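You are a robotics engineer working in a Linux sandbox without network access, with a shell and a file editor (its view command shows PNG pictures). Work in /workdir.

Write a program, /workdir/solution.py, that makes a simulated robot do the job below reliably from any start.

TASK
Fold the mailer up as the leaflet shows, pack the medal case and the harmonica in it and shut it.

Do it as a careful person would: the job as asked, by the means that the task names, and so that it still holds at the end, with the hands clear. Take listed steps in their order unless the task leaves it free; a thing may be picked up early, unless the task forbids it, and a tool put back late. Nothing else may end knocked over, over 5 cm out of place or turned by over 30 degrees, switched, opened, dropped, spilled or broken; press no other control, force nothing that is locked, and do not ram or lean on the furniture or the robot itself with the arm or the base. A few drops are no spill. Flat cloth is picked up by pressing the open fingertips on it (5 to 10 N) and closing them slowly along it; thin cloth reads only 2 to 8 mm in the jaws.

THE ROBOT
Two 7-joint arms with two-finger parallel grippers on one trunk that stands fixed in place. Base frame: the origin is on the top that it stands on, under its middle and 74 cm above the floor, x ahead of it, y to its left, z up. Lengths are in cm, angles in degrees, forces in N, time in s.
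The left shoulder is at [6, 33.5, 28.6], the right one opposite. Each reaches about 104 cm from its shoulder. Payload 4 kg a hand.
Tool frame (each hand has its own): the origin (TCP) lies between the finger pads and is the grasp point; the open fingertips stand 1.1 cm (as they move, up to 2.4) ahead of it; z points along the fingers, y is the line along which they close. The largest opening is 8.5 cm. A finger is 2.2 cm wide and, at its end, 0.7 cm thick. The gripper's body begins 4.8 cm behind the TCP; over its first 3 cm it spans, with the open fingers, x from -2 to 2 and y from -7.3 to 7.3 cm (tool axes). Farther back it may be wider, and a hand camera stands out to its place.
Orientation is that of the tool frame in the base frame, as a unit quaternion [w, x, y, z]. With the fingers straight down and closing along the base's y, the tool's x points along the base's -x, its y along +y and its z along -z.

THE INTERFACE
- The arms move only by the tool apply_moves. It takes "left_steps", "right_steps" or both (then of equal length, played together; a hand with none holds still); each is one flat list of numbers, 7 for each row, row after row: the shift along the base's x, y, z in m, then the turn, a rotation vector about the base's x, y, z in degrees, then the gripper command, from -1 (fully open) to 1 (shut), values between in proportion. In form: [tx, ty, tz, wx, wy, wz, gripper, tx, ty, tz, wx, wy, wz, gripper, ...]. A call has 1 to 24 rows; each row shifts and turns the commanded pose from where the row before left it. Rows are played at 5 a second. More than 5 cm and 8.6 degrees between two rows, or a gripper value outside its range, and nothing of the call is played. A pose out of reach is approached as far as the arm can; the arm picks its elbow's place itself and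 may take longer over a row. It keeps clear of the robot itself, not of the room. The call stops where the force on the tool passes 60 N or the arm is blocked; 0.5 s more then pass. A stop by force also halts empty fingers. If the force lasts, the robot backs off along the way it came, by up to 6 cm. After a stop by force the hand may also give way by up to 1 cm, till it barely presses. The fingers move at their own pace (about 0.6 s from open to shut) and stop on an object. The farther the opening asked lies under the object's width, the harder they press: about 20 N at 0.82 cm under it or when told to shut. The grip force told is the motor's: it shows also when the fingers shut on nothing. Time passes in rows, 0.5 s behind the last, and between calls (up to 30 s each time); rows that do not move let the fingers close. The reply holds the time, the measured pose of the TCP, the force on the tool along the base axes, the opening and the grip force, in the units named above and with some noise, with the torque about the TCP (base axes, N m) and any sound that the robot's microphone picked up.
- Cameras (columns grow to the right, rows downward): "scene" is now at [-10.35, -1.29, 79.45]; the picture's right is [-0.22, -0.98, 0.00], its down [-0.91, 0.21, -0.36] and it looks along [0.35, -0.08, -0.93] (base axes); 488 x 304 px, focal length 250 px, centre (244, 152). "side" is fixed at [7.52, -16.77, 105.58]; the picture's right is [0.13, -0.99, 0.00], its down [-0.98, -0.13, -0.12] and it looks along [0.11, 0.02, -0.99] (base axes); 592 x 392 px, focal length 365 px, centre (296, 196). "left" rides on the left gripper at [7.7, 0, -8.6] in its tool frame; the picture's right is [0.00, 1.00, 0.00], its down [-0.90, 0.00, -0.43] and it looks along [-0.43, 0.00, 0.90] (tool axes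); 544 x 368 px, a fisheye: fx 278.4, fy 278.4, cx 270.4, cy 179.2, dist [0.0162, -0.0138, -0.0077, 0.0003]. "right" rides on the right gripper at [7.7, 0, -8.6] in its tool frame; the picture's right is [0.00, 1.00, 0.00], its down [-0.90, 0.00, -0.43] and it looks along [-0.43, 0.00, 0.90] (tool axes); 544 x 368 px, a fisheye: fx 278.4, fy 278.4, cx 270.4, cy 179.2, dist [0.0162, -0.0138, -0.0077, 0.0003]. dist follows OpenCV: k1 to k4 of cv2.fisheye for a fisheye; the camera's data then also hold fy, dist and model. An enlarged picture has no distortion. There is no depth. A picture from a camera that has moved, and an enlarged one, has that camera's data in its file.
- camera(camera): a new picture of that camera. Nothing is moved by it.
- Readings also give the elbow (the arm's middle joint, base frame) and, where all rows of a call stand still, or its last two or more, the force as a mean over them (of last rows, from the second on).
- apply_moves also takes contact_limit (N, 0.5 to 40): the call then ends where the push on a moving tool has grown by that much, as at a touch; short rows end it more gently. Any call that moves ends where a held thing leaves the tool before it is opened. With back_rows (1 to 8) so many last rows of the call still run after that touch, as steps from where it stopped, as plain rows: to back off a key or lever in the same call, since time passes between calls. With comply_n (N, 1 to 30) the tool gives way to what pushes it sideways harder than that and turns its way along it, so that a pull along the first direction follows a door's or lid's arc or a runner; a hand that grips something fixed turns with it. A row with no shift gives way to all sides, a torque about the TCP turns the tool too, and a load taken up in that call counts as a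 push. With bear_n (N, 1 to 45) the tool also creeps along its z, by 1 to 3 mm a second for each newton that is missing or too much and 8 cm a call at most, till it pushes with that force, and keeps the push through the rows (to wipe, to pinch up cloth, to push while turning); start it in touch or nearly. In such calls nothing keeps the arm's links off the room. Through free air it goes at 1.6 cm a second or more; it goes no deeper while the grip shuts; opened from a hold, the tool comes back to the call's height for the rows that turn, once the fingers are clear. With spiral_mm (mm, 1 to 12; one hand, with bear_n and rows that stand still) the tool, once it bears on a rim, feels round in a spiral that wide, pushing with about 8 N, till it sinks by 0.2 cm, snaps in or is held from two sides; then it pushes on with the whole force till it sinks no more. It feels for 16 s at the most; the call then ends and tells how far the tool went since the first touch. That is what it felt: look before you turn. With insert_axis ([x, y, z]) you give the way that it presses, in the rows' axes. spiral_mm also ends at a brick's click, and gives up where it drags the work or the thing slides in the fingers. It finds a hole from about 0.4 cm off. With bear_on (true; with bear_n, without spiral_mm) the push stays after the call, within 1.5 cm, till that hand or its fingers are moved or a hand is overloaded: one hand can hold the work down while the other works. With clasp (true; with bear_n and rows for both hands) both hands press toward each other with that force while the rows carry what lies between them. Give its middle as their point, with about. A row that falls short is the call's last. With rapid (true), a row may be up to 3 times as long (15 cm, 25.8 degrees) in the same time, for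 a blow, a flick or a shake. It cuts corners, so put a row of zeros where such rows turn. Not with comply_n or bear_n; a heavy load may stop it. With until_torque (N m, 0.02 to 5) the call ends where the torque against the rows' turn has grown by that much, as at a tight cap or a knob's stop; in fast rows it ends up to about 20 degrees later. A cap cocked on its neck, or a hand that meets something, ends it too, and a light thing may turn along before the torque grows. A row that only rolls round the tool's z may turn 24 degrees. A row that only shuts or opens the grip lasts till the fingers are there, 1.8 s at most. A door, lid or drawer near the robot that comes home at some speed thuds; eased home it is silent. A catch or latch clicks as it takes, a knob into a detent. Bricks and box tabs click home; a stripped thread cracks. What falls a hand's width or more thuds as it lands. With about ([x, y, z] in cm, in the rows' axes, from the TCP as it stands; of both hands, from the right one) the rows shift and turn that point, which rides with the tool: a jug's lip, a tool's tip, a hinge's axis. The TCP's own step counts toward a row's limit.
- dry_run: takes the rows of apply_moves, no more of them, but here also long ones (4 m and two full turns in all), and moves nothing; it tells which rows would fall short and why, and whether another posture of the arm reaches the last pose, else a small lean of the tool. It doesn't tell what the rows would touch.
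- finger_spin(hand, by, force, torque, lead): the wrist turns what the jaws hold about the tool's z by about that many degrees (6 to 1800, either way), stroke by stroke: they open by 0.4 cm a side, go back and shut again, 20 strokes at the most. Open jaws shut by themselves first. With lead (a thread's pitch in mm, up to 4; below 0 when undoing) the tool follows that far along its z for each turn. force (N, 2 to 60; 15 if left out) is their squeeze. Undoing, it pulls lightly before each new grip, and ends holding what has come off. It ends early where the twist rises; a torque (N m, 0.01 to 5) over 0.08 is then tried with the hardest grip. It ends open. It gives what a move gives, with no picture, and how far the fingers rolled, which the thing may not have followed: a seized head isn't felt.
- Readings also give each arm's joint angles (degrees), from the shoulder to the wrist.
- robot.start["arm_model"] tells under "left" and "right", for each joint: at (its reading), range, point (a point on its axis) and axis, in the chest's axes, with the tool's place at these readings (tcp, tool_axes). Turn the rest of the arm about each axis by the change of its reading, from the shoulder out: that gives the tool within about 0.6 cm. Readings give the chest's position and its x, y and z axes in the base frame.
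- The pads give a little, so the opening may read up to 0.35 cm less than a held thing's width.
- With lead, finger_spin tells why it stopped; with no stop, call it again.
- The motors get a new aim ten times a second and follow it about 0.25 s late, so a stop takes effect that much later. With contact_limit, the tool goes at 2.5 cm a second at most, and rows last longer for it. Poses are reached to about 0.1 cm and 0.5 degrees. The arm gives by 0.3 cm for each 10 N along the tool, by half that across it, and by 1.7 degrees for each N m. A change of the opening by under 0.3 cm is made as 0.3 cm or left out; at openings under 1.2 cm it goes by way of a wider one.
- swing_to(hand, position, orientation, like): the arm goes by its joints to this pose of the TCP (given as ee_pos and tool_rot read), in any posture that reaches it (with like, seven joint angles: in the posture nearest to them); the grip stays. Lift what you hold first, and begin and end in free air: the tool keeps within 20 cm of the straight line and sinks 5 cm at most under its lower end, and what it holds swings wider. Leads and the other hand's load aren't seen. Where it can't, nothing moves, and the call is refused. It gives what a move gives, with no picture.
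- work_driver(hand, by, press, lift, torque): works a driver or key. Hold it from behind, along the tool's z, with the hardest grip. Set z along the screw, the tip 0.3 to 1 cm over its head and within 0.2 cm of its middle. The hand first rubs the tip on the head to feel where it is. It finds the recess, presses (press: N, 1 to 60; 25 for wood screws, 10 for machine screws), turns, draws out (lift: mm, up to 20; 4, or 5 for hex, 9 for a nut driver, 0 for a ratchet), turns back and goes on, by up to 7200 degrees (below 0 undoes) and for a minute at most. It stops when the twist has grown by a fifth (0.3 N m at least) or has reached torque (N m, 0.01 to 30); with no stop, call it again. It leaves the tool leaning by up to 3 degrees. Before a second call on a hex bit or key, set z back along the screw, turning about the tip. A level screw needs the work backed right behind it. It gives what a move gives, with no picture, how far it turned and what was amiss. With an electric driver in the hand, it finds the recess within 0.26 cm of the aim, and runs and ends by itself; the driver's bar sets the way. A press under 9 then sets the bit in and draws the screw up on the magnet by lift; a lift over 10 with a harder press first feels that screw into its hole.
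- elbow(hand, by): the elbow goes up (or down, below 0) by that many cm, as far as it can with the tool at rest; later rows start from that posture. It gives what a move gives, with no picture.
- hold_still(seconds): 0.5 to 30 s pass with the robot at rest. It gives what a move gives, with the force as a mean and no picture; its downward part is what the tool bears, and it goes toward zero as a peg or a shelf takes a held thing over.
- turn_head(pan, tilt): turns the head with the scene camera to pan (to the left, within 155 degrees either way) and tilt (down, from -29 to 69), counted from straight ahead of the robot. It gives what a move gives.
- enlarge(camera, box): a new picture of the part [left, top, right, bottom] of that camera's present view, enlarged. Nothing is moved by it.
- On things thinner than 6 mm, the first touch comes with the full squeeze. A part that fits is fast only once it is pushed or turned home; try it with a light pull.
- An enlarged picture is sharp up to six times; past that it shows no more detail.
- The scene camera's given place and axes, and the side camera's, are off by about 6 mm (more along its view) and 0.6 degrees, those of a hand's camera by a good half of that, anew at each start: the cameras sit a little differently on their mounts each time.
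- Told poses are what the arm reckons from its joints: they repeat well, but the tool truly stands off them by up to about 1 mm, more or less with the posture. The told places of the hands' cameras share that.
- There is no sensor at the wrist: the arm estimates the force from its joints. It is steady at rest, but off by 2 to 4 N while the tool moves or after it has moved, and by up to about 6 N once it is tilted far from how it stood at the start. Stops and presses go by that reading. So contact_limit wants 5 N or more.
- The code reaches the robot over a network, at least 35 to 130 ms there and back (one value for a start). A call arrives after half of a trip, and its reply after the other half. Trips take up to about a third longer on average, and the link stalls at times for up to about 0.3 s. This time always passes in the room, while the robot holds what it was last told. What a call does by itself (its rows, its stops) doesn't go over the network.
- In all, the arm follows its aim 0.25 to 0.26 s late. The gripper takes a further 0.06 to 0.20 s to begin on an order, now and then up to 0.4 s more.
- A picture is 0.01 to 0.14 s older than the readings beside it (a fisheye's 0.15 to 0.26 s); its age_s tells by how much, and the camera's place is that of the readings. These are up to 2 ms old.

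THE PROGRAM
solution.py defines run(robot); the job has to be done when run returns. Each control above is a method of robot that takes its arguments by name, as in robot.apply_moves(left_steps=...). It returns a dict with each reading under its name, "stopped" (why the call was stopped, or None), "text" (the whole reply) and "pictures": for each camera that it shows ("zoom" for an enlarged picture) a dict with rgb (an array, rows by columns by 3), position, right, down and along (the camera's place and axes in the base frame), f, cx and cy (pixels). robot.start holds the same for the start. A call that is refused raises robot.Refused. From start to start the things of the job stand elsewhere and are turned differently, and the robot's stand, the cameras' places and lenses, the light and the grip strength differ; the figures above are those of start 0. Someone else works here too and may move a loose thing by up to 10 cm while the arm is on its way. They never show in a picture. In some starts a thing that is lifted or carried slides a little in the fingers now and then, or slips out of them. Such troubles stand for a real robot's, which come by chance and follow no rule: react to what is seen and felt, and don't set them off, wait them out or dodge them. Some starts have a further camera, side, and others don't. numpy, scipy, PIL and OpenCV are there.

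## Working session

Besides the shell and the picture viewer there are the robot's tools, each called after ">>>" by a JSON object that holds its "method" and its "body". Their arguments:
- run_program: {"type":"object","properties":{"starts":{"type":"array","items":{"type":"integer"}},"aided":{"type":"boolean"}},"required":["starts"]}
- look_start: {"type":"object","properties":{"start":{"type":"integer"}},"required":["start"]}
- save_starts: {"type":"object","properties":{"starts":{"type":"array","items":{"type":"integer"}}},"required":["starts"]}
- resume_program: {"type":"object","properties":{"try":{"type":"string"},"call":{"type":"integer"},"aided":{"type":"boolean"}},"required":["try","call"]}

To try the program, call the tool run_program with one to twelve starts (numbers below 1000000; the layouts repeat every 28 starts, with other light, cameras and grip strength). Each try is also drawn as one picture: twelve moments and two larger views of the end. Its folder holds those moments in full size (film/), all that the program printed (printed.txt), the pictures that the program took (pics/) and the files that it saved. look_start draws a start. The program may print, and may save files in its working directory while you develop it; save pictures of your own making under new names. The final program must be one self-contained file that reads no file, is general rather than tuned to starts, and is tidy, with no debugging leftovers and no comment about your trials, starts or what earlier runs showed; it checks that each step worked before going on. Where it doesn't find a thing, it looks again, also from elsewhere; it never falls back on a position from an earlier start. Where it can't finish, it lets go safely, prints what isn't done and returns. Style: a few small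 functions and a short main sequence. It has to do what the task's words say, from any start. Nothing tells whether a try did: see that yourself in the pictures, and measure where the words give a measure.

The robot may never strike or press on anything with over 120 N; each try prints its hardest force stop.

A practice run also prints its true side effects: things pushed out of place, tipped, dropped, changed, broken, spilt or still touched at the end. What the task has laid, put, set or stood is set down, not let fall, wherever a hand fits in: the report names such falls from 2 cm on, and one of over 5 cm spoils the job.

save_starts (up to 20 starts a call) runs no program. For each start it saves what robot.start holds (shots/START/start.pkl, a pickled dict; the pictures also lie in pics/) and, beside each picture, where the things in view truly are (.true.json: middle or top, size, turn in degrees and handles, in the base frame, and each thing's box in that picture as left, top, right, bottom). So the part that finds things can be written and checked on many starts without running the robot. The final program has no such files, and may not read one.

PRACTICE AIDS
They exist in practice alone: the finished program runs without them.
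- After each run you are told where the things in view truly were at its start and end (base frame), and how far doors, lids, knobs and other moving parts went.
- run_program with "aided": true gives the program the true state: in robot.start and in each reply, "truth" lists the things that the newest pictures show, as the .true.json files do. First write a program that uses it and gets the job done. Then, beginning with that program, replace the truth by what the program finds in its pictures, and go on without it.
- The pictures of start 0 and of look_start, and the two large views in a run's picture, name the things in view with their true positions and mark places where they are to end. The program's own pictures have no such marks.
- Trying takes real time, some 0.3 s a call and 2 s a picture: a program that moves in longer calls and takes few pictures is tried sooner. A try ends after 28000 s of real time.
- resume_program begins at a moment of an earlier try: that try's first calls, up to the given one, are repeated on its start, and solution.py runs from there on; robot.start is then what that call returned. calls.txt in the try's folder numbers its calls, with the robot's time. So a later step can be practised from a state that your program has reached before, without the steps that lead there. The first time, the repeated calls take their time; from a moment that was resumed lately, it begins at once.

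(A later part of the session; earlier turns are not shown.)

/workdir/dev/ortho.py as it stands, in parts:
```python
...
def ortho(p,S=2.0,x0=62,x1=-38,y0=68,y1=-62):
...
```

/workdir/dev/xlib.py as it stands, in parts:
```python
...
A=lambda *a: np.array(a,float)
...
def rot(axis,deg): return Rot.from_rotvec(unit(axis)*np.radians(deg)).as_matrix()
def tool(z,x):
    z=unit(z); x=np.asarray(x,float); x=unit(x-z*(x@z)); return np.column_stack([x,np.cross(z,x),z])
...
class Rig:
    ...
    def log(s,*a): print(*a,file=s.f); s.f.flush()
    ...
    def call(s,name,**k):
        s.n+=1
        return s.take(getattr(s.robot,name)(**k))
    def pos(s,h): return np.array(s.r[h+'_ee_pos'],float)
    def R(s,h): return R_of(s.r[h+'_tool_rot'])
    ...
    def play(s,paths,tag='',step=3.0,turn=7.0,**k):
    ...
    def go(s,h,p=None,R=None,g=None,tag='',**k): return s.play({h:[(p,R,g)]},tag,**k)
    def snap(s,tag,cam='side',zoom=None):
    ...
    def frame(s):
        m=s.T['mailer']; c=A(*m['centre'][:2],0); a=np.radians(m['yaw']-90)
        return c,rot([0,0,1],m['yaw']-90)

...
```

View /workdir/v/a.png

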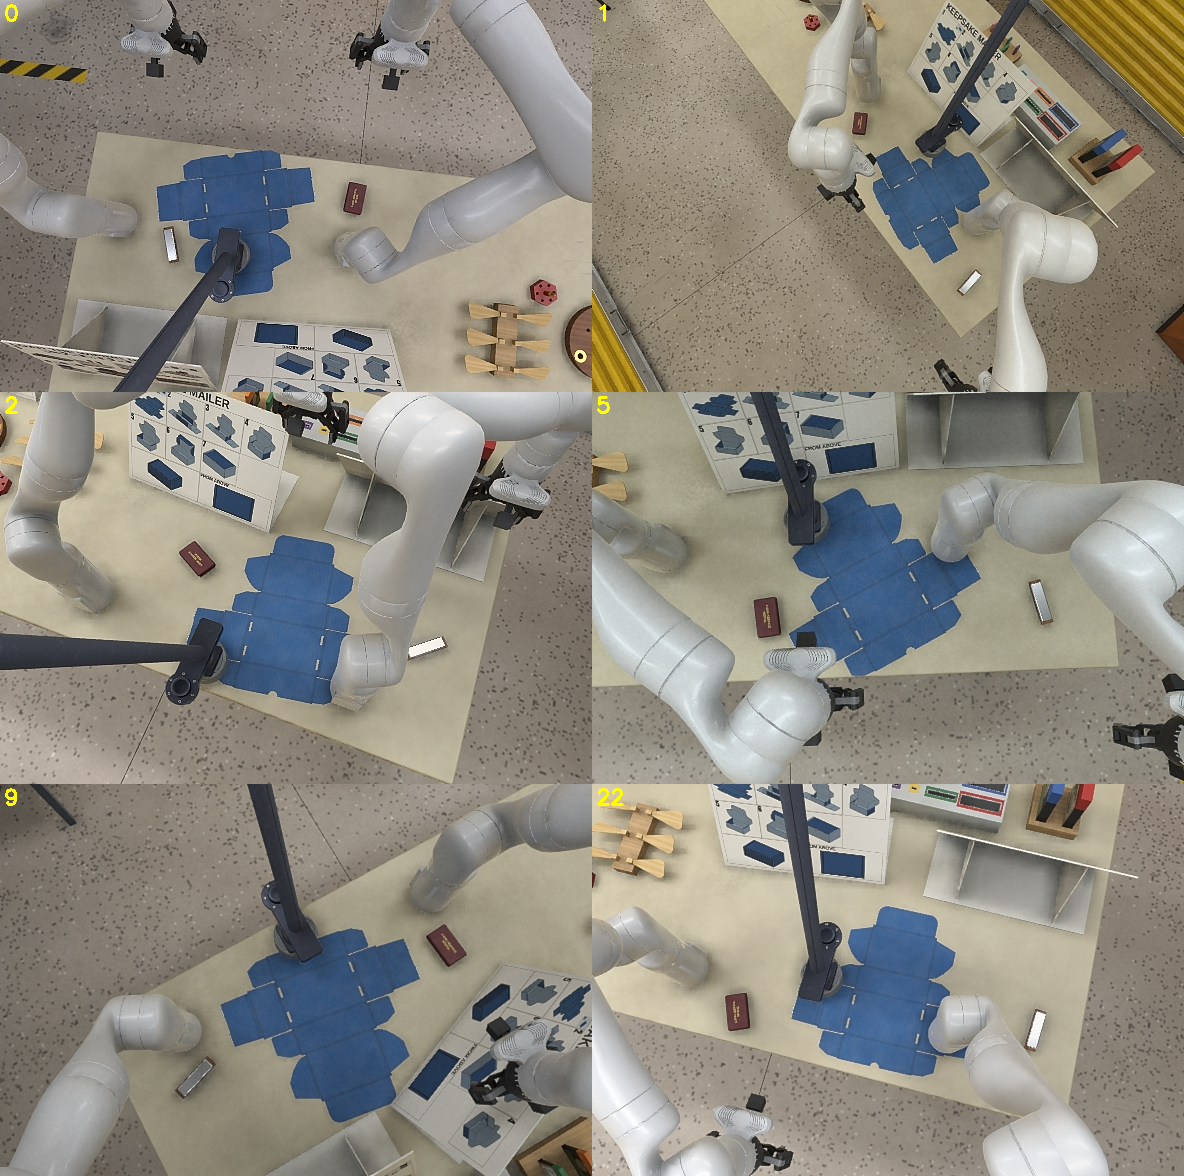

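```bash
cd /workdir; python3 - <<'E'
import pickle,pprint
st=pickle.load(open('shots/0/start.pkl','rb'))
print(st.keys())
pprint.pprint(st['arm_model'],width=200,compact=True)
print(st['text'][:3000])
print({k:(v if k!='rgb' else v.shape) for k,v in st['pictures']['left'].items()})
E
cat dev/ortho.py; cat dev/e7.py
```

```text
dict_keys(['stopped', 'text', 't', 'left_ee_pos', 'left_tool_rot', 'left_wrist_force', 'left_ft_torque', 'left_finger_gap', 'left_gripper_force', 'left_joint angles', 'left_elbow', 'right_ee_pos', 'right_tool_rot', 'right_wrist_force', 'right_ft_torque', 'right_finger_gap', 'right_gripper_force', 'right_joint angles', 'right_elbow', 'chest position', 'chest axes', 'head pan, tilt', 'pictures', 'arm_model'])
{'left': {'at': [3.89, 20.49, -31.8, 90.46, 11.15, 72.19, 142.62],
          'axis': [[0.0, 0.0, -1.0], [0.0679, 0.9977, 0.0], [0.3493, -0.0238, 0.9367], [0.5502, 0.8144, -0.1845], [0.7557, -0.5796, -0.305], [0.6085, 0.7935, -0.0002], [0.0006, -0.0008, -1.0]],
          'point': [[6.0, 33.0, -12.83], [6.04, 33.54, 0.0], [13.43, 33.67, 19.71], [20.42, 32.65, 39.53], [35.82, 20.05, 33.29], [43.82, 13.9, 30.06], [43.82, 13.87, 13.32]],
          'range': [[-175.0, 175.0], [-126.0, 126.0], [-175.0, 175.0], [2.0, 145.0], [-175.0, 175.0], [-117.0, 117.0], [-175.0, 175.0]],
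          'slides': [False, False, False, False, False, False, False],
          'tcp': [43.83, 13.86, -0.89],
          'tool_axes': [[-1.0, 0.0018, -0.0006], [0.0018, 1.0, -0.0008], [0.0006, -0.0008, -1.0]]},
 'right': {'at': [-47.46, 35.27, -87.46, 89.39, 35.17, 88.98, 139.91],
           'axis': [[0.0, 0.0, 1.0], [0.7368, 0.6761, 0.0], [-0.3904, 0.4254, -0.8164], [-0.5188, 0.6309, 0.5769], [-0.7646, -0.6443, 0.0169], [-0.6444, 0.7647, 0.0012], [0.0001, -0.0015, 1.0]],
           'point': [[6.0, -33.0, -12.83], [5.6, -33.36, 0.0], [13.35, -42.75, 17.18], [21.23, -51.29, 34.72], [36.84, -37.46, 34.74], [44.93, -30.62, 34.56], [44.91, -30.59, 17.81]],
           'range': [[-175.0, 175.0], [-126.0, 126.0], [-175.0, 175.0], [2.0, 145.0], [-175.0, 175.0], [-117.0, 117.0], [-175.0, 175.0]],
           'slides': [False, False, False, False, False, False, False],
           'tcp': [44.91, -30.57, 3.61],
           'tool_axes': [[-1.0, -0.0004, 0.0001], [-0.0004, 1.0, 0.0015], [-0.0001, 0.0015, -1.0]]}}
t: 0.0
left_ee_pos: [43.82, 13.88, 27.68]
left_tool_rot: [0.0, 0.001, 1.0, 0.0]
left_wrist_force: [0.0, 0.0, 0.0]
left_ft_torque: [0.0, 0.0, 0.0]
left_finger_gap: 8.51
left_gripper_force: 0.0
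left_joint angles: [3.9, 20.5, -31.8, 90.5, 11.2, 72.2, 142.6]
left_elbow: [20.39, 32.69, 68.11]
right_ee_pos: [44.92, -30.56, 32.19]
right_tool_rot: [0.0, 0.0, 1.0, 0.001]
right_wrist_force: [0.0, 0.0, 0.0]
right_ft_torque: [0.0, 0.0, 0.0]
right_finger_gap: 8.51
right_gripper_force: 0.1
right_joint angles: [-47.5, 35.3, -87.5, 89.4, 35.2, 89.0, 139.9]
right_elbow: [21.3, -51.3, 63.29]
chest position: [0.01, 0.01, 28.58]
chest axes: [[1.0, 0.0004, 0.0], [-0.0004, 1.0, 0.0], [0.0, 0.0, 1.0]]
head pan, tilt: [-12.8, 68.8]
{'position': array([36.2 , 13.79, 36.26]), 'right': array([ 1.0e-04,  1.0e+00, -1.5e-03]), 'down': array([9.022e-01, 5.000e-04, 4.312e-01]), 'along': array([ 0.4312, -0.0014, -0.9022]), 'f': 278.4, 'cx': 270.4, 'cy': 179.2, 'fy': 278.4, 'dist': array([ 0.0162, -0.0138, -0.0077,  0.0003]), 'model': 'fisheye', 'age_s': 0.249, 'rgb': (368, 544, 3)}
import pickle,cv2,numpy as np
def ortho(p,S=2.0,x0=62,x1=-38,y0=68,y1=-62):
    xs=np.arange(x0,x1,-1/S); ys=np.arange(y0,y1,-1/S)
    Y,X=np.meshgrid(ys,xs); d=np.dstack([X,Y,0*X])-p['position']
    u=p['cx']+p['f']*(d@p['right'])/(d@p['along']); v=p['cy']+p['f']*(d@p['down'])/(d@p['along'])
    im=cv2.remap(p['rgb'][:,:,::-1],u.astype('f'),v.astype('f'),cv2.INTER_LINEAR).copy()
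    for x in (0,30,40): cv2.line(im,(0,int((x0-x)*S)),(999,int((x0-x)*S)),(0,0,255) if x==0 else (0,160,0),1)
    cv2.line(im,(int(y0*S),0),(int(y0*S),999),(0,0,255),1)
    for y in (33,-33): cv2.circle(im,(int((y0-y)*S),int((x0-6)*S)),int(4.6*S),(0,0,255),1)
    return im
if __name__=='__main__':
    ims=[]
    for i in range(28):
        s=pickle.load(open(f'shots/{i}/start.pkl','rb'))
        im=ortho(s['pictures']['side']); cv2.putText(im,str(i),(3,16),0,.6,(0,255,255),2); ims.append(im)
    ims+= [ims[0]*0]*2
    cv2.imwrite('v/a.png',np.vstack([np.hstack(ims[i:i+6]) for i in range(0,30,6)]))
def run(robot):
    s=Rig(robot); c,M=s.frame(); W=lambda *p: c+M@A(*p); X,Y,Z=M.T
    unwind(s)
    Rr=tool(-Z,X)
    s.play({'right':[(tip(W(-2,0,10),Rr),Rr,-1),(tip(W(-2,0,1.2),Rr,1.1),Rr,-1)],'left':[(A(45,22,20),None,1),(A(45,22,15),None,1)]},'app')
    s.play({'right':[(None,None,None)]*5},'bear',bear_n=8,bear_on=True)
    s.go('right',s.pos('right')+A(8.5,-1,0),rot(Z,-14)@Rr,tag='drag',step=0.7,bear_n=8,bear_on=True)
    s.snap('dragged'); c,M=s.frame(); X,Y,Z=M.T
    s.go('right',s.pos('right')+A(0,-10,10))
    Rl=tool(-Z,X)
    s.play({'left':[(tip(W(11.5,3,6),Rl),Rl,1),(tip(W(11.5,3,.6),Rl),Rl,1)]})
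    for z in (-.3,-1.0):
        s.go('left',tip(W(11.5,3,z),Rl),step=.3,tag='seesaw'); s.snap('seesaw'); s.log(s.T['mailer lid']['centre'])
    s.go('left',tip(W(11.5,3,4),Rl),step=.5); s.snap('up'); c,M=s.frame(); X,Y,Z=M.T
    Rr=tool(-Z,-Y); y=5; z0=0
    s.play({'right':[(tip(W(2.8,-4,10),Rr),Rr,1),(tip(W(2.8,-4,1.2),Rr),Rr,1)],'left':[(tip(W(14,y,4),Rl),Rl,1),(tip(W(14,y,-.6),Rl),Rl,1)]},'app')
    Rr=tool(-Z,X)
    s.play({'right':[(tip(W(0,-4,4),Rr),Rr,-1),(tip(W(0,-4,1.2),Rr,1.1),Rr,-1)]})
    s.play({'right':[(None,None,None)]*5},'bear',bear_n=28,bear_on=True)
    def at(a,m=1.2,sq=0.0):
        q=np.radians(a); L=6.25-sq
        if a<=90: x,z=L*np.cos(q)+.15*np.sin(q),L*np.sin(q)-m
        else: x,z=(L-m)*np.cos(q)+.15*np.sin(q),(L-m)*np.sin(q)-.15*np.cos(q)+.15*(a-90)/90
        return (tip(W(5.65+x+1.1,y,z+z0),Rl),Rl,1)
    s.go('left',*at(0,1.2,-1)); s.go('left',*at(0,1.2,.3),step=.3,tag='push')
    s.play({'left':[at(a,1.2,max(.3-a/200,0)) for a in range(5,51,5)]},'lift',step=.5); s.snap('at50')
    s.go('left',*at(20,1.2,-1)); s.snap('rel50')
    Rr=tool(-Z,-Y)
    s.play({'right':[(s.pos('right')+8*Z,None,-1),(tip(W(0,-19,6),Rr),Rr,-1),(tip(W(0,-19,1.2),Rr,1.1),Rr,-1)]},'rehold')
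    s.play({'right':[(None,None,None)]*5},'bear',bear_n=28,bear_on=True)
    s.snap('held'); c,M=s.frame(); X,Y,Z=M.T; y=-3
    s.go('left',*at(20,1.2,-1))
    for top,wait in ((90,0),(90,25),(120,0),(140,0),(160,0),(172,0),(172,25)):
        s.play({'left':[at(a) for a in list(np.arange(25,top,7))+[top]]},f'fold{top}')
        if wait: s.call('hold_still',seconds=wait)
        s.snap(f'at{top} wait {wait}')
        s.play({'left':[at(a) for a in np.arange(top,24,-10)]},f'back{top}')
        s.snap(f'rel{top}')
    for k in range(2):
        s.call('hold_still',seconds=25); s.snap('wait')
    s.log(s.r['text'])
```

```bash
cd /workdir; python3 - <<'E'
import sys; sys.path.insert(0,'dev')
from ortho import *
ims=[]
for i in (2,3,9,11,13,14):
    s=pickle.load(open(f'shots/{i}/start.pkl','rb'))
    im=ortho(s['pictures']['side'],S=3.6,x0=66,x1=-16,y0=55,y1=-65); cv2.putText(im,str(i),(3,16),0,.6,(0,255,255),2); ims.append(im)
cv2.imwrite('v/a.png',np.vstack([np.hstack(ims[i:i+3]) for i in (0,3)]))
ims=[]
for i,c in ((0,'left'),(1,'right'),(9,'left'),(12,'left')):
    s=pickle.load(open(f'shots/{i}/start.pkl','rb'))
    ims.append(s['pictures'][c]['rgb'][:,:,::-1])
cv2.imwrite('v/b.png',np.vstack([np.hstack(ims[i:i+2]) for i in (0,2)]))
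E
```

```text
(no output)
```

View /workdir/v/a.png

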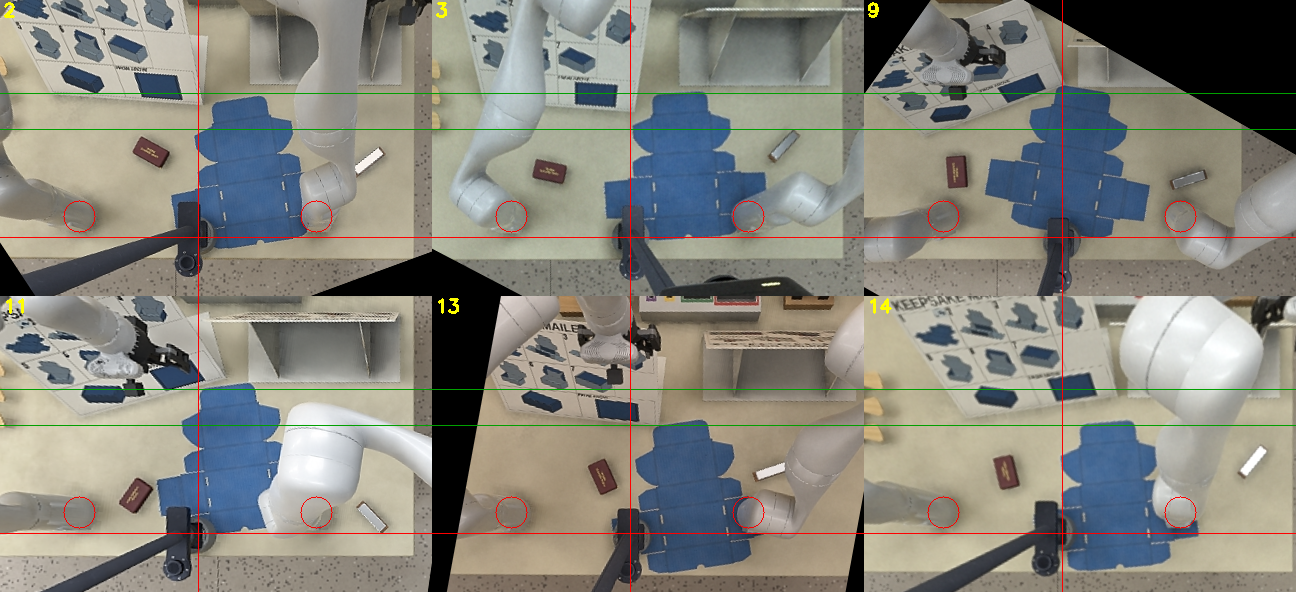

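View /workdir/v/b.png

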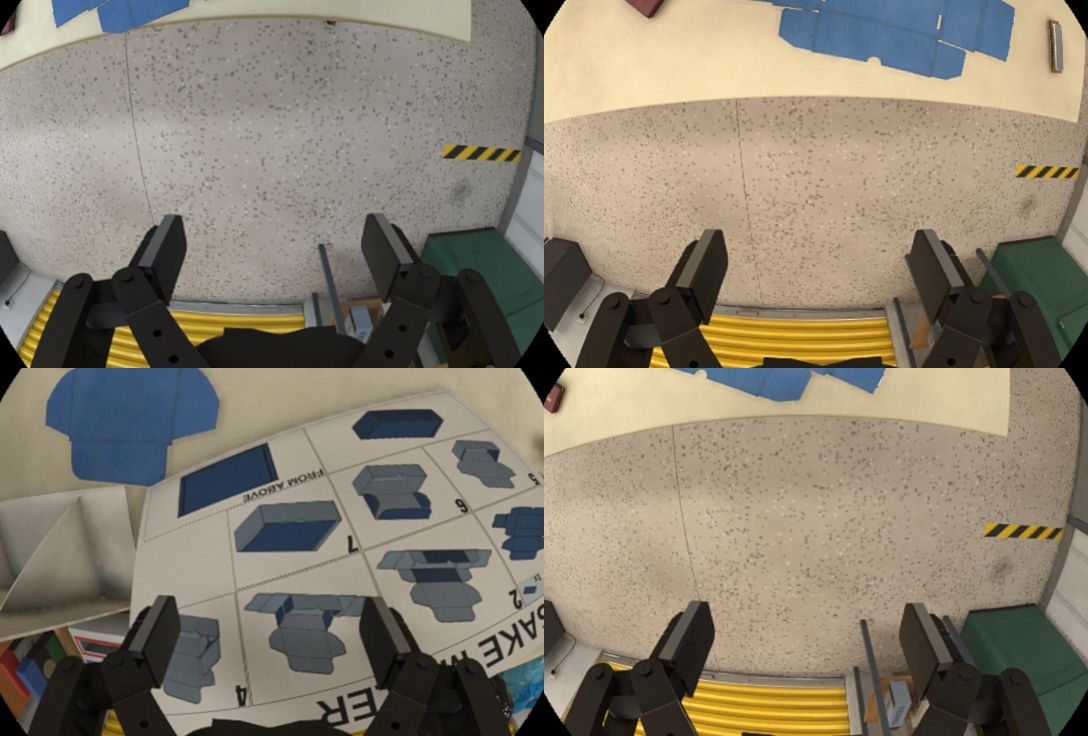

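```bash
cd /workdir; cat >> dev/xlib.py <<'E'

def ahead(gap): return 2.4-5.715*(1-np.sqrt(1-((gap/2-.62)/5.715)**2))
def P(p,R,gap=0.0):
    """way point from the fingertips' middle"""
    return (np.asarray(p,float)-ahead(max(gap,0))*R[:,2],R,float(np.clip(1-2*gap/8.5,-1,1)))
def down(az,lean=0,toward=0):
    """camera at azimuth az; wrist leaning by lean toward azimuth toward"""
    Z=A(0,0,1); return rot(rot(Z,toward+90)@A(1,0,0),lean)@tool(-Z,rot(Z,az)@A(1,0,0))
def joints(s): s.log('   J',*[s.r[h+'_joint angles'] for h in H])
E
cat > dev/e9.py <<'E'
def run(robot):
    s=Rig(robot); c,M=s.frame(); W=lambda *p: c+M@A(*p); X,Y,Z=M.T
    Rr=down(180); Rl=down(180)
    def where(t):
        s.snap(t); s.log('   tips',s.pos('left'),s.pos('right'))
    s.play({'right':[P(W(2,-3,10),Rr),P(W(2,-3,1.0),Rr)],'left':[P(A(45,25,25),Rl),P(A(45,25,25),Rl)]},'app')
    for f,st,d in ((6,1,A(4,0,0)),(6,1,A(4,0,0)),(3,1,A(0,-5,0)),(15,1,A(0,5,0)),(6,3,A(-8,0,0))):
        s.play({'right':[(None,None,None)]*4},'bear',bear_n=f,bear_on=True)
        s.go('right',s.pos('right')+d,tag=f'drag F{f} step{st} {d}',step=st,bear_n=f,bear_on=True); where('d')
    s.go('right',s.pos('right')+A(0,0,3))
    for k in range(3):
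        c,M=s.frame(); piv=W(-6,0,0)
        best=None
        pts=[W(x,y,0) for x,y in ((0,12),(0,-12),(9,6),(9,-6),(-17,0),(-25,0),(0,19),(0,-19),(9,0),(-9,7),(-9,-7))]
        for a in pts:
            for b in pts:
                v=a-b
                if np.linalg.norm(v)<18: continue
                ok=True; ang=np.degrees(np.arctan2(v[1],v[0]))
                if not 60<ang<170: continue
                m=1e9
                for t in (0,-30,-60):
                    q=rot(Z,t); aa=piv+q@(a-piv)+(A(17,0,0)-piv)*t/-60; bb=piv+q@(b-piv)+(A(17,0,0)-piv)*t/-60
                    m=min(m,np.linalg.norm(aa-A(6,33,0))-26,np.linalg.norm(bb-A(6,-33,0))-26,aa[0]-14,bb[0]-14,31-aa[0],31-bb[0])
                if best is None or m>best[0]: best=(m,a,b)
        m,a,b=best; s.log('pair',m,a,b)
        s.play({'left':[P(a+8*Z,Rl),P(a+Z,Rl)],'right':[P(b+8*Z,Rr),P(b+Z,Rr)]},'app')
        f=(5,5,10)[k]
        s.play({h:[(None,None,None)]*5 for h in H},'bear',bear_n=f,bear_on=True)
        a,b=s.pos('left'),s.pos('right')
        path=lambda p:[(piv+rot(Z,t)@(p-piv)+(A(17,0,0)-piv)*t/-60,None,None) for t in range(-5,-61,-5)]
        s.play({'left':path(a),'right':path(b)},'turn',bear_n=f,bear_on=True); where('turn'); joints(s)
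        s.play({h:[(s.pos(h)+8*Z,None,None)] for h in H})
    s.play({'right':[P(A(40,-30,25),Rr)],'left':[P(A(35,10,25),down(90+180))]})
    s.play({'left':[P(A(25,-10,15),down(-45,35,-45))]}); s.call('camera',camera='left')
    s.play({'left':[P(A(12,-16,12),down(-90,40,-70))],'right':[P(A(45,-55,30),Rr)]}); s.call('camera',camera='left'); joints(s)
E
dev/mk e9
```

```text
(no output)
```

>>> {"method": "run_program", "body": {"starts": [0], "aided": true}}

```text
start 0: the program ran to its end; ended at 56 s after 37 calls; force stops 2, the hardest at 68 N; side effects: none; picture: runs/016_start0/film.png
truly, at the start (base frame, cm): mailer middle [17.3, 1.6, 0.2], turned 104.0 degrees; medal case middle [20.3, -32.7, 1.0], turned -5.0 degrees; mailer inside top [17.0, 1.5, 0.3], turned 104.0 degrees; harmonica middle [0.8, 17.5, 1.0], turned 19.0 degrees; mailer front wall middle [25.8, 3.8, 0.2], turned to 0.0 degrees (shut 90.0, open 0.0); mailer right front ear middle [22.9, 14.9, 0.2], turned to -0.0 degrees (shut 90.0, open 0.0); mailer left front ear middle [28.6, -7.3, 0.2], turned to -0.0 degrees (shut 90.0, open 0.0); mailer right outer wall middle [14.2, 13.7, 0.2], turned to -0.0 degrees (shut 90.0, open 0.0); mailer right wall top middle [13.3, 17.1, 0.2], turned to 0.0 degrees (shut 90.0, open 0.0); mailer left inner wall middle [22.2, -17.2, 0.2], turned to 0.0 degrees (shut 90.0, open 0.0); mailer right inner wall middle [12.5, 20.4, 0.2], turned to 0.0 degrees (shut 90.0, open 0.0); mailer left wall top middle [21.3, -13.8, 0.2], turned to 0.0 degrees (shut 90.0, open 0.0); mailer left outer wall middle [20.5, -10.5, 0.2], turned to -0.0 degrees (shut 90.0, open 0.0)
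truly, at the end (base frame, cm): mailer middle [18.8, -7.1, 0.2], turned 39.0 degrees; medal case middle [20.3, -32.7, 1.0], turned -5.0 degrees; mailer inside top [18.5, -6.8, 0.3], turned 39.0 degrees; harmonica middle [0.8, 18.3, 1.0], turned 22.0 degrees; mailer front wall middle [24.3, -13.9, 0.2], turned to 0.0 degrees (shut 90.0, open 0.0); mailer right front ear middle [33.2, -6.6, 0.2], turned to 0.1 degrees (shut 90.0, open 0.0); mailer right outer wall middle [28.5, 0.8, 0.2], turned to 0.0 degrees (shut 90.0, open 0.0); mailer right wall top middle [31.2, 3.0, 0.2], turned to 0.4 degrees (shut 90.0, open 0.0); mailer left front ear middle [15.3, -21.1, 0.2], turned to 0.2 degrees (shut 90.0, open 0.0); mailer back wall middle [13.2, -0.3, 0.2], turned to 0.0 degrees (shut 90.0, open 0.0); mailer right inner wall middle [33.8, 5.2, 0.2], turned to 0.1 degrees (shut 90.0, open 0.0); mailer right back ear middle [22.2, 6.9, 0.2], turned to -0.0 degrees (shut 90.0, open 0.0); mailer left outer wall middle [9.1, -15.0, 0.2], turned to 0.1 degrees (shut 90.0, open 0.0); mailer left wall top middle [6.4, -17.2, 0.2], turned to 0.4 degrees (shut 90.0, open 0.0); mailer left back ear middle [4.4, -7.7, 0.2], turned to 0.3 degrees (shut 90.0, open 0.0); mailer left inner wall middle [3.7, -19.4, 0.2], turned to -0.0 degrees (shut 90.0, open 0.0)
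truly, parts that move: mailer front wall turns from 90 (shut) to 0 (open) degrees: 0 at the start, 0 to 0.2 on the way, 0 at the end; mailer right front ear turns from 90 (shut) to 0 (open) degrees: -0 at the start, -0 to 0.1 on the way, 0.1 at the end; mailer left front ear turns from 90 (shut) to 0 (open) degrees: -0 at the start, -0 to 0.3 on the way, 0.2 at the end; mailer right outer wall turns from 90 (shut) to 0 (open) degrees: -0 at the start, -0 to 0.1 on the way, 0 at the end; mailer right wall top turns from 90 (shut) to 0 (open) degrees: 0 at the start, -0.1 to 0.4 on the way, 0.4 at the end; mailer left inner wall turns from 90 (shut) to 0 (open) degrees: 0 at the start, 0 to 0 on the way, -0 at the end; mailer right inner wall turns from 90 (shut) to 0 (open) degrees: 0 at the start, 0 to 0.1 on the way, 0.1 at the end; mailer left wall top turns from 90 (shut) to 0 (open) degrees: 0 at the start, 0 to 1.3 on the way, 0.4 at the end
```

```bash
cd /workdir; dev/lg; dev/mont -w 440 -c 3
```

```text
#1 app t=4.3 | l [45.06, 24.93, 27.34] F[1.6, -0.8, 0.6] gap0.0 | r [19.99, -0.94, 3.4] F[-1.4, 1.7, -1.6] gap0.0
#2 bear t=5.8 | l [45.06, 24.94, 27.35] F[1.6, -0.8, 0.6] gap0.0 | r [19.96, -0.86, 2.63] F[-0.5, -0.4, 6.9] gap0.0
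#3 drag F6 step1 [4. 0. 0.] t=7.2 | l [45.06, 24.94, 27.35] F[1.6, -0.8, 0.6] gap0.0 | r [23.96, -0.88, 2.62] F[-0.2, 1.9, 3.6] gap0.0
#4 SNAP d ([19.2, 1.8, 0.2], 105.0, 0) 
   tips [45.06 24.94 27.35] [23.96 -0.88  2.62]
#5 bear t=8.7 | l [45.06, 24.94, 27.35] F[1.6, -0.8, 0.6] gap0.0 | r [23.96, -0.88, 2.61] F[-2.2, 1.4, 6.3] gap0.0
#6 drag F6 step1 [4. 0. 0.] t=10.1 | l [45.06, 24.93, 27.36] F[1.7, -0.8, 0.6] gap0.0 | r [27.96, -0.92, 2.66] F[-1.2, 0.2, 6.0] gap0.0
#7 SNAP d ([20.8, 1.9, 0.2], 105.0, 0) 
   tips [45.06 24.93 27.36] [27.96 -0.92  2.66]
#8 bear t=11.7 | l [45.06, 24.94, 27.35] F[1.7, -0.8, 0.6] gap0.0 | r [27.96, -0.93, 2.67] F[-0.9, 2.1, 3.2] gap0.0
#9 drag F3 step1 [ 0. -5.  0.] t=13.3 | l [45.06, 24.93, 27.35] F[1.7, -0.8, 0.7] gap0.0 | r [27.96, -5.89, 2.67] F[-1.3, 2.8, 2.4] gap0.0
#10 SNAP d ([20.9, 1.1, 0.2], 104.0, 0) 
   tips [45.06 24.93 27.35] [27.96 -5.89  2.67]
#11 bear t=14.8 | l [45.06, 24.94, 27.36] F[1.6, -0.8, 0.7] gap0.0 | r [27.96, -5.89, 2.66] F[-1.5, 1.4, 13.5] gap0.0
#12 drag F15 step1 [0. 5. 0.] t=16.5 | l [45.06, 24.94, 27.36] F[1.7, -0.8, 0.7] gap0.0 | r [28.14, -1.18, 2.64] F[1.7, -6.5, 12.8] gap0.0
#13 SNAP d ([21.0, 3.7, 0.2], 106.0, 0) 
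   tips [45.06 24.94 27.36] [28.14 -1.18  2.64]
#14 bear t=18.0 | l [45.06, 24.94, 27.35] F[1.6, -0.8, 0.7] gap0.0 | r [28.09, -1.08, 2.66] F[-0.2, -2.0, 4.8] gap0.0
#15 drag F6 step3 [-8.  0.  0.] t=19.2 | l [45.06, 24.93, 27.35] F[1.4, -1.0, 1.2] gap0.0 | r [20.12, -0.9, 2.65] F[3.8, 0.0, 6.1] gap0.0
#16 SNAP d ([17.9, 3.9, 0.2], 104.0, 0) 
   tips [45.06 24.93 27.35] [20.12 -0.9   2.65]
#17  t=20.2 | l [45.06, 24.94, 27.35] F[1.3, -1.0, 1.1] gap0.0 | r [19.88, -0.94, 5.42] F[-0.1, 0.4, -1.0] gap0.0
pair -4.628027529646406 [25.18113016 11.89907142  0.        ] [20.80306275 -7.74354872  0.        ]
#18 app t=23.6 | l [25.06, 12.0, 3.46] F[3.1, -1.2, -1.6] gap0.0 | r [20.65, -7.7, 3.1] F[0.3, 2.1, -3.0] gap0.0
#19 bear t=25.2 | l [25.05, 12.03, 2.77] F[2.5, -1.1, 0.6] gap0.0 | r [20.67, -7.68, 2.67] F[0.6, 1.7, 3.7] gap0.0
#20 turn t=27.5 | l [31.24, 1.3, 2.5] F[3.1, 0.3, -2.0] gap0.0 | r [16.78, -12.14, 2.66] F[-0.2, 1.1, 1.0] gap0.0 right hand OOR: row 8 (row 8: joint 4 at its end (1 is at the shoulder); short by 0.3 cm and 0.0 degrees) stops so far: 1, the hardest at 60 N stopped in row 9 (right hand): the force on the tool passed its limit at 60 N (the readings are from after the
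#21 SNAP turn ([17.2, 0.7, 0.2], 95.0, 0) LWT=1
   tips [31.24  1.3   2.5 ] [ 16.78 -12.14   2.66]
   J [35.4, 41.4, -22.8, 113.8, 29.9, 30.6, 100.4] [38.1, 34.9, -32.1, 144.8, 75.9, 17.8, 36.7]
#22  t=29.1 | l [31.16, 1.41, 10.56] F[1.9, -0.2, -0.5] gap0.0 | r [16.83, -12.13, 10.61] F[0.6, 0.7, -1.6] gap0.0 stops so far: 1, the hardest at 60 N
pair -3.3272109896338016 [16.15413109 12.65433638  0.        ] [26.68868674 -4.4927665   0.        ]
#23 app t=33.8 | l [16.01, 12.76, 3.45] F[0.8, -1.0, 0.5] gap0.0 | r [26.74, -4.41, 3.3] F[1.4, -0.6, -0.1] gap0.0 stops so far: 1, the hardest at 60 N
#24 bear t=35.4 | l [16.13, 12.68, 3.01] F[-0.5, 0.2, 1.1] gap0.0 | r [26.77, -4.49, 2.68] F[0.0, 0.2, 5.2] gap0.0 stops so far: 1, the hardest at 60 N
#25 turn t=38.6 | l [30.16, 2.46, 2.71] F[2.3, -1.2, 1.1] gap0.0 | r [21.53, -15.72, 2.68] F[-1.0, 1.3, 1.9] gap0.0 right hand OOR: row 12 (row 12: joint 4 at its end (1 is at the shoulder); short by 0.4 cm and 0.0 degrees) stops so far: 2, the hardest at 68 N stopped in row 12 (right hand): the force on the tool passed its limit at 68 N (the readings are from after th
#26 SNAP turn ([18.3, -4.1, 0.2], 69.0, 0) LWT=1
   tips [30.16  2.46  2.71] [ 21.53 -15.72   2.68]
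   J [9.1, 67.7, -74.8, 115.6, 75.0, 67.7, 61.3] [17.1, 37.5, -39.8, 144.2, 75.0, 22.4, 51.2]
#27  t=40.0 | l [30.11, 2.48, 10.82] F[2.0, 1.7, -1.5] gap0.0 | r [21.55, -15.73, 10.6] F[2.4, 0.0, -1.8] gap0.0 stops so far: 2, the hardest at 68 N
pair -1.5936481916577137 [12.40635181  5.66037453  0.        ] [28.85243154 -1.72382899  0.        ]
#28 app t=42.8 | l [12.27, 5.72, 3.33] F[1.6, -2.3, 0.2] gap0.0 | r [28.87, -1.74, 3.34] F[0.7, 0.8, 0.1] gap0.0 stops so far: 2, the hardest at 68 N
#29 bear t=44.4 | l [12.29, 5.67, 2.7] F[2.0, -0.5, 10.4] gap0.0 | r [28.85, -1.75, 2.64] F[-0.3, 0.7, 10.7] gap0.0 stops so far: 2, the hardest at 68 N
#30 turn t=47.4 | l [23.24, 4.21, 2.7] F[-2.6, 1.3, 8.7] gap0.0 | r [25.5, -13.64, 2.64] F[2.1, 3.5, 10.2] gap0.0 stops so far: 2, the hardest at 68 N
#31 SNAP turn ([18.8, -7.1, 0.2], 39.0, 0) 
   tips [23.24  4.21  2.7 ] [ 25.5  -13.64   2.64]
   J [15.1, 60.6, -70.0, 125.9, 74.7, 57.8, 48.7] [11.8, 41.1, -45.5, 137.8, 71.8, 29.6, 61.9]
#32  t=48.8 | l [23.43, 4.24, 10.35] F[0.0, 0.1, 0.3] gap0.0 | r [25.19, -13.86, 10.27] F[-2.3, 0.8, -0.9] gap0.0 stops so far: 2, the hardest at 68 N
#33  t=52.0 | l [35.11, 10.07, 27.05] F[2.6, 0.5, -0.2] gap0.0 | r [39.82, -30.32, 27.06] F[1.3, 0.7, 0.9] gap0.0 stops so far: 2, the hardest at 68 N
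#34  t=54.8 | l [26.52, -9.86, 17.06] F[1.6, 0.5, 1.3] gap0.0 | r [39.79, -30.29, 27.03] F[0.6, 0.4, 0.7] gap0.0 left hand OOR: row 9 (row 9: the arm would meet the other arm; short by 1.3 cm and 3.0 degrees) stops so far: 2, the hardest at 68 N
#36  t=55.7 | l [26.26, -10.02, 17.06] F[1.3, -0.1, -0.2] gap0.0 | r [39.96, -31.06, 27.2] F[-0.4, 1.8, -2.6] gap0.0 left hand OOR: row 1 (row 1: the arm would meet the other arm; short by 1.5 cm and 4.0 degrees) right hand OOR: row 1 (row 1: the arm would meet the other arm; short by 2.0 cm and 0.0 degrees) stops so far: 2, the hardest at 68 N
   J [44.0, 61.5, -45.3, 53.2, 21.3, 106.2, -31.7] [-55.3, 34.8, -92.0, 104.2, 35.6, 79.9, 135.6]
/workdir/runs/016_start0 10
```

View /workdir/v/a.png

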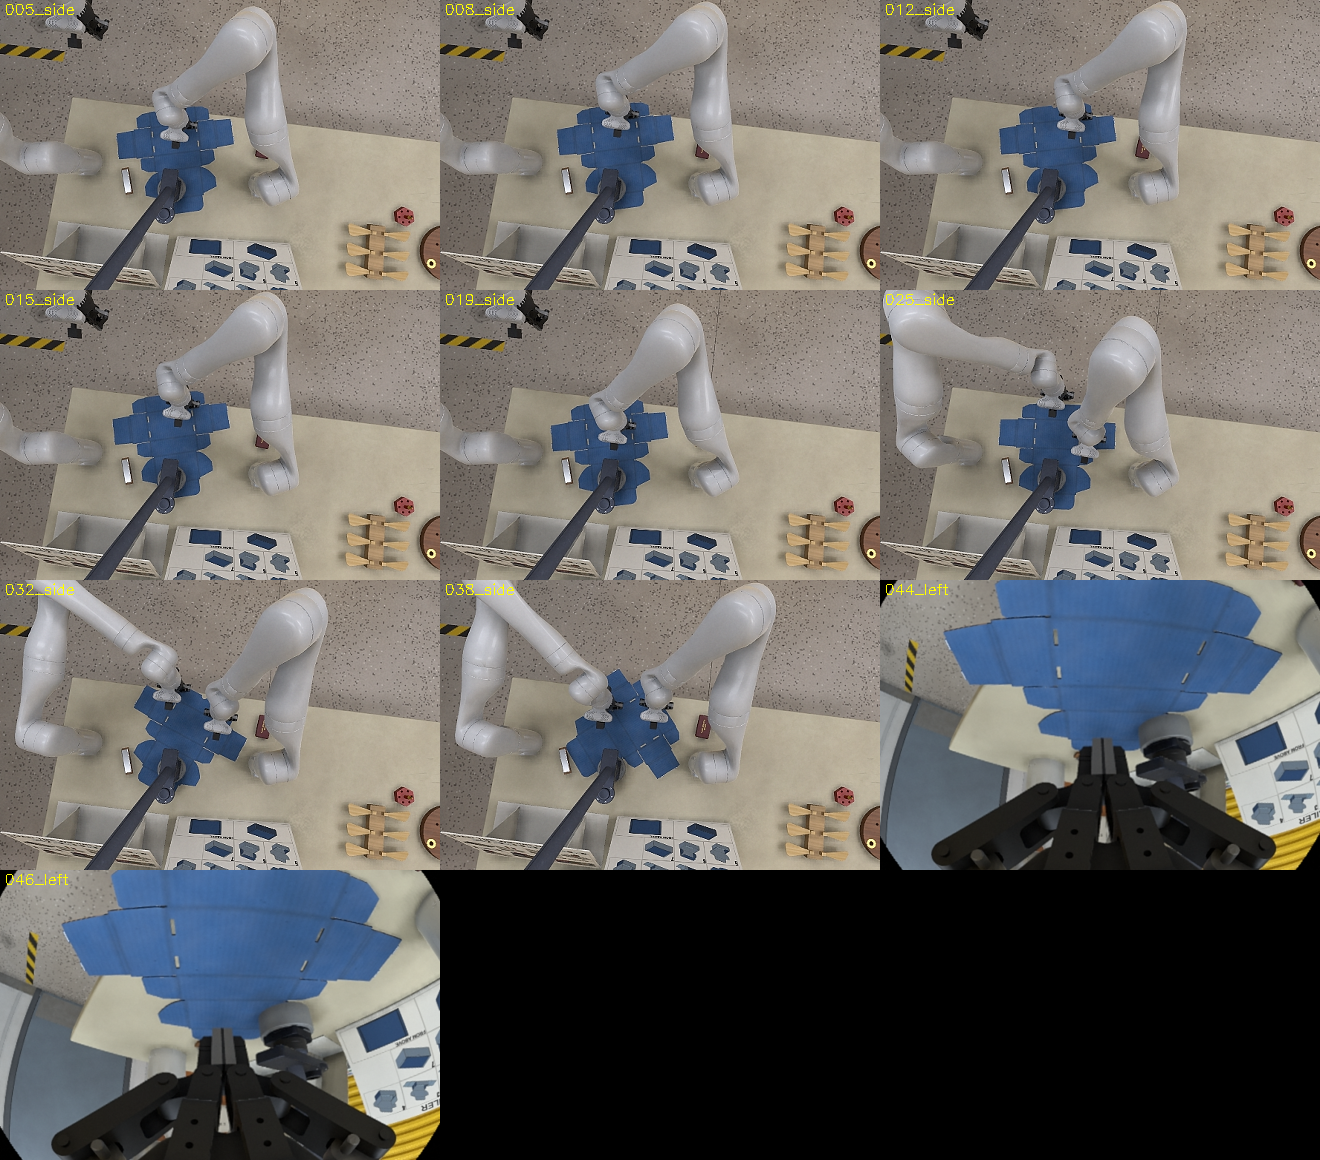

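```bash
cd /workdir
cat > dev/core.py <<'E'
import numpy as np
from scipy.spatial.transform import Rotation

SIDE = {"left": 1, "right": -1}
OTHER = {"left": "right", "right": "left"}
UP = np.array([0.0, 0.0, 1.0])
OPEN = 8.5


class Trouble(Exception):
    pass


def vec(*a):
    return np.array(a, float)


def spin(deg):
    return Rotation.from_euler("z", deg, degrees=True).as_matrix()


def wrap(deg):
    return (deg + 180) % 360 - 180


def aim(camera, lean_x=0.0, lean_y=0.0):
    """Fingers down, the camera toward that azimuth, the wrist leaning toward x and y."""
    lean = Rotation.from_rotvec([-lean_y, lean_x, 0], degrees=True).as_matrix()
    return lean @ spin(camera) @ np.diag([1.0, -1.0, -1.0])


def tips_ahead(gap):
    return 2.4 - 5.715 * (1 - np.sqrt(1 - ((max(gap, 0) / 2 - 0.62) / 5.715) ** 2))


def shoulder(hand):
    return vec(6, 33.5 * SIDE[hand], 28.6)


def stretch(hand, tip, rot):
    return np.linalg.norm(tip - 33.0 * rot[:, 2] - shoulder(hand))


class Frame:
    """A place on the table; side -1 mirrors it, so that one path serves both hands."""

    def __init__(self, x, y, yaw, side=1):
        self.x, self.y, self.yaw, self.side = x, y, yaw, side

    def of(self, hand):
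        return Frame(self.x, self.y, self.yaw, SIDE[hand])

    def at(self, u, v, z=0.0):
        return vec(self.x, self.y, 0) + spin(self.yaw) @ vec(u, v * self.side, z)

    def pose(self, u, v, z, camera, lean_u=0.0, lean_v=0.0, gap=0.0):
        return self.at(u, v, z), spin(self.yaw) @ aim(camera * self.side, lean_u, lean_v * self.side), gap


class Arms:
    """Moves the hands along lists of poses: (middle of the fingertips, orientation, opening)."""

    def __init__(self, robot):
        self.robot, self.now = robot, robot.start
        self.gap = {h: robot.start[h + "_finger_gap"] for h in SIDE}
        self.sent = {}
        self.heard = ""

    def call(self, name, **args):
        reply = getattr(self.robot, name)(**args)
        if "left_ee_pos" in reply:
            self.now = reply
        self.heard += reply["text"]
        return reply

    def tcp(self, hand):
        w, x, y, z = self.now[hand + "_tool_rot"]
        return vec(*self.now[hand + "_ee_pos"]), Rotation.from_quat([x, y, z, w]).as_matrix()

    def pose(self, hand, shift=(0, 0, 0), gap=None):
        place, rot = self.tcp(hand)
        gap = self.gap[hand] if gap is None else gap
        return place + tips_ahead(gap) * rot[:, 2] + shift, rot, gap

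    def rows(self, paths, step, turn, go_on):
        last = {h: self.sent[h] if go_on and h in self.sent else self.tcp(h) for h in paths}
        gaps, rows = dict(self.gap), {h: [] for h in paths}
        for poses in zip(*paths.values()):
            legs = {}
            for hand, (tip, rot, gap) in zip(paths, poses):
                place = tip - tips_ahead(gap) * rot[:, 2]
                legs[hand] = (place - last[hand][0], Rotation.from_matrix(rot @ last[hand][1].T).as_rotvec(degrees=True), gap)
                last[hand] = place, rot
            n = int(max(max(np.linalg.norm(d) / step, np.linalg.norm(w) / turn) for d, w, _ in legs.values())) + 1
            for hand, (d, w, gap) in legs.items():
                grips = np.clip(1 - 2 * np.linspace(gaps[hand], gap, n + 1)[1:] / OPEN, -1, 1)
                rows[hand] += [[*d / n / 100, *w / n, g] for g in grips]
                gaps[hand] = gap
        return rows, last

    def move(self, paths, step=3.5, turn=8.0, go_on=False, **options):
        """True if the whole way was gone."""
        rows, last = self.rows(paths, step, turn, go_on)
        self.sent = {}
        for first in range(0, len(next(iter(rows.values()))), 24):
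            part = {h: r[first:first + 24] for h, r in rows.items()}
            reply = self.call("apply_moves", **{h + "_steps": np.ravel(r).tolist() for h, r in part.items()}, **options)
            self.gap.update({h: OPEN * (1 - r[-1][6]) / 2 for h, r in part.items()})
            if reply["stopped"] or "out of reach" in reply["text"]:
                return False
        if "bear_n" not in options:
            self.sent = last
        return True

    def go(self, hand, *poses, **options):
        return self.move({hand: poses}, **options)

    def press(self, hand, force):
        self.go(hand, *[self.pose(hand)] * 6, bear_n=force, bear_on=True)
E
cat > dev/h.py <<'E'

import pickle,sys
def short(n): return ''.join(w[0] if w not in ('lid','left') else {'lid':'D','left':'L'}[w] for w in n.split()[1:]).upper()
LOG=open('log.txt','w')
def log(*a):
    print(*[np.round(x,1) if isinstance(x,(np.ndarray,float)) else x for x in a],file=LOG); LOG.flush()
class Dev(Arms):
    quiet=False
    def __init__(s,robot):
        super().__init__(robot); s.T={}; s.n=0; s.rec=[]; s.take(robot.start)
    def take(s,r):
        s.seen={t['name']:t for t in r.get('truth') or []} or getattr(s,'seen',{})
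        s.T.update(s.seen)
    def call(s,name,**k):
        s.n+=1; r=super().call(name,**k); s.take(r)
        if name in('apply_moves','swing_to','hold_still'):
            extra=[l for l in r['text'].split('\n') if l.strip() and not l.startswith(('t:','left_','right_','chest','head pan','stops so far')) and 'joints allow' not in l]
            hs=[h for h in SIDE if h+'_steps' in k or k.get('hand')==h]
            if extra or not s.quiet: log(f"#{s.n} t={r['t']:.0f}",*[f"{h[0]}{np.round(s.pose(h,gap=r[h+'_finger_gap'])[0],1).tolist()} F{[round(x) for x in r[h+'_wrist_force']]} g{r[h+'_finger_gap']:.1f} j4,6,7={[round(r[h+'_joint angles'][i]) for i in (3,5,6)]}" for h in hs],*[e.replace('out of reach, approached as far as the arm can','OOR').replace('the force on the tool changed by as much as was asked; the commanded pose now lies on the row','touch')[:120] for e in extra])
        return r
    def move(s,paths,**k):
        for h,ps in paths.items():
            m=min(stretch(h,p[0],p[1]) for p in ps)
            if m<25.5: log('  ! stretch',h,m)
        return super().move(paths,**k)
    def snap(s,tag='',cam='side',zoom=None,w=80):
        if zoom is not None:
            p=s.robot.start['pictures'].get(cam) or s.call('camera',camera=cam)['pictures'][cam]; d=np.array(zoom)-p['position']
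            u,v=p['cx']+p['f']*d@p['right']/(d@p['along']),p['cy']+p['f']*d@p['down']/(d@p['along'])
            r=s.call('enlarge',camera=cam,box=[int(u-w),int(v-w*.66),int(u+w),int(v+w*.66)])
        else: r=s.call('camera',camera=cam)
        m=s.T.get('mailer')
        log(f'#{s.n} SNAP',tag,m and (m['centre'],wrap(m['yaw']+90),m['tilt']),' '.join(f"{short(n)}={t['now']:.0f}" for n,t in sorted(s.seen.items()) if 'now' in t and n.startswith('mailer') and abs(t['now'])>1.5))
        s.rec.append(dict(n=s.n,tag=tag,T=dict(s.seen),pics=r.get('pictures'),now={k:v for k,v in s.now.items() if k not in('pictures','truth')}))
        pickle.dump(s.rec,open('rec.pkl','wb'))
        return r
    def box(s):
        m=s.T['mailer']; return Frame(*m['centre'][:2],wrap(m['yaw']+90))
E
cat > dev/mk <<'E'
#!/bin/sh
cd /workdir/dev; f=""; for a in "$@"; do f="$f $a.py"; done; cat core.py h.py $f > /workdir/solution.py
E
cat > dev/e10.py <<'E'
COM=5.6; RHO=15.0
PUSH=[(u,s*v,fu,s*fv) for s in (1,-1) for u,v,fu,fv in ((6.3,20,-1,0),(-6.3,20,1,0),(6.3,16,-1,0),(-6.3,16,1,0),(-8,15,0,-1),(25.2,9.4,0,-1),(-12.9,10,1,0))]
def pushed(b,p,turn):
    u,v,fu,fv=p; m=(u-COM)*fv-v*fu
    if m*turn<=0: return None
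    piv=b.at(COM-fv*RHO**2/m,fu*RHO**2/m)
    out=[]
    for t in np.linspace(0,turn,int(abs(turn)/6)+2):
        c=piv+spin(t)@(b.at(0,0)-piv); out.append(Frame(c[0],c[1],b.yaw+t))
    return out
def home(h): return Frame(0,0,0).of(h).pose(26,45,30,-60)
def run(robot):
    s=Dev(robot); s.quiet=True
    s.move({h:[s.pose(h,(0,0,5))] for h in SIDE})
    for h in SIDE:
        p,R,g=home(h); q=Rotation.from_matrix(R).as_quat()
        s.call('swing_to',hand=h,position=p.tolist(),orientation=[q[3],q[0],q[1],q[2]],like=[-30,10,0,110,0,60,90]); log(s.now[h+'_joint angles'],s.now[h+'_elbow'])
    s.snap('home','scene')
    goal=vec(19,0,0); edge=30
    for k in range(7):
        b=s.box(); err=wrap(-b.yaw)
        if abs(err)<4: break
        best=None
        for p in PUSH:
            for t in np.arange(min(abs(err),70),2,-7)*np.sign(err):
                fr=pushed(b,p,t)
                if not fr: break
                way=np.array([b.at(p[0]-1.5*p[2],p[1]-1.5*p[3])]+[f.at(p[0],p[1]) for f in fr])
                for h in SIDE:
                    r=np.linalg.norm(way-vec(6,33*SIDE[h],0),axis=1); r2=np.linalg.norm(way-vec(6,-33*SIDE[h],0),axis=1)
                    if r.min()<27 or r.max()>66 or r2.min()<14 or way[:,0].max()>edge-1 or way[:,0].min()<8 or np.linalg.norm(way,axis=1).min()<13: continue
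                    sc=abs(t)-3*np.linalg.norm(fr[-1].at(COM,0)-goal)-.05*r.mean()
                    if best is None or sc>best[0]: best=(sc,h,way,fr[-1],p,t)
        sc,h,way,f,p,t=best; R=aim(-90*SIDE[h])
        log('push',h,p,t,'from',way[0],'to',way[-1],'expect',f.x,f.y,f.yaw)
        s.go(h,(way[0]+20*UP,R,0),(way[0]+.6*UP,R,0)); s.press(h,4)
        z=s.pose(h)[0][2]
        s.go(h,*[(w+z*UP,R,0) for w in way],step=1.5,bear_n=4)
        s.go(h,s.pose(h,(0,0,15)),home(h)); s.snap('pushed')
    for gap,f,d in ((8.5,8,(3,4)),(8.5,5,(0,-5)),(4,8,(0,5)),(8.5,11,(-3,-4))):
        b=s.box(); R=aim(-90); p=b.at(0,0)
        s.go('left',(p+8*UP,R,gap),(p+.8*UP,R,gap)); s.press('left',f)
        s.go('left',s.pose('left',(*d,0)),step=1,bear_n=f); s.go('left',s.pose('left',(0,0,8)))
        s.snap(f'drag {gap} {f} {d}')
    s.go('left',home('left')); s.snap('end')
E
dev/mk e10
```

```text
(no output)
```

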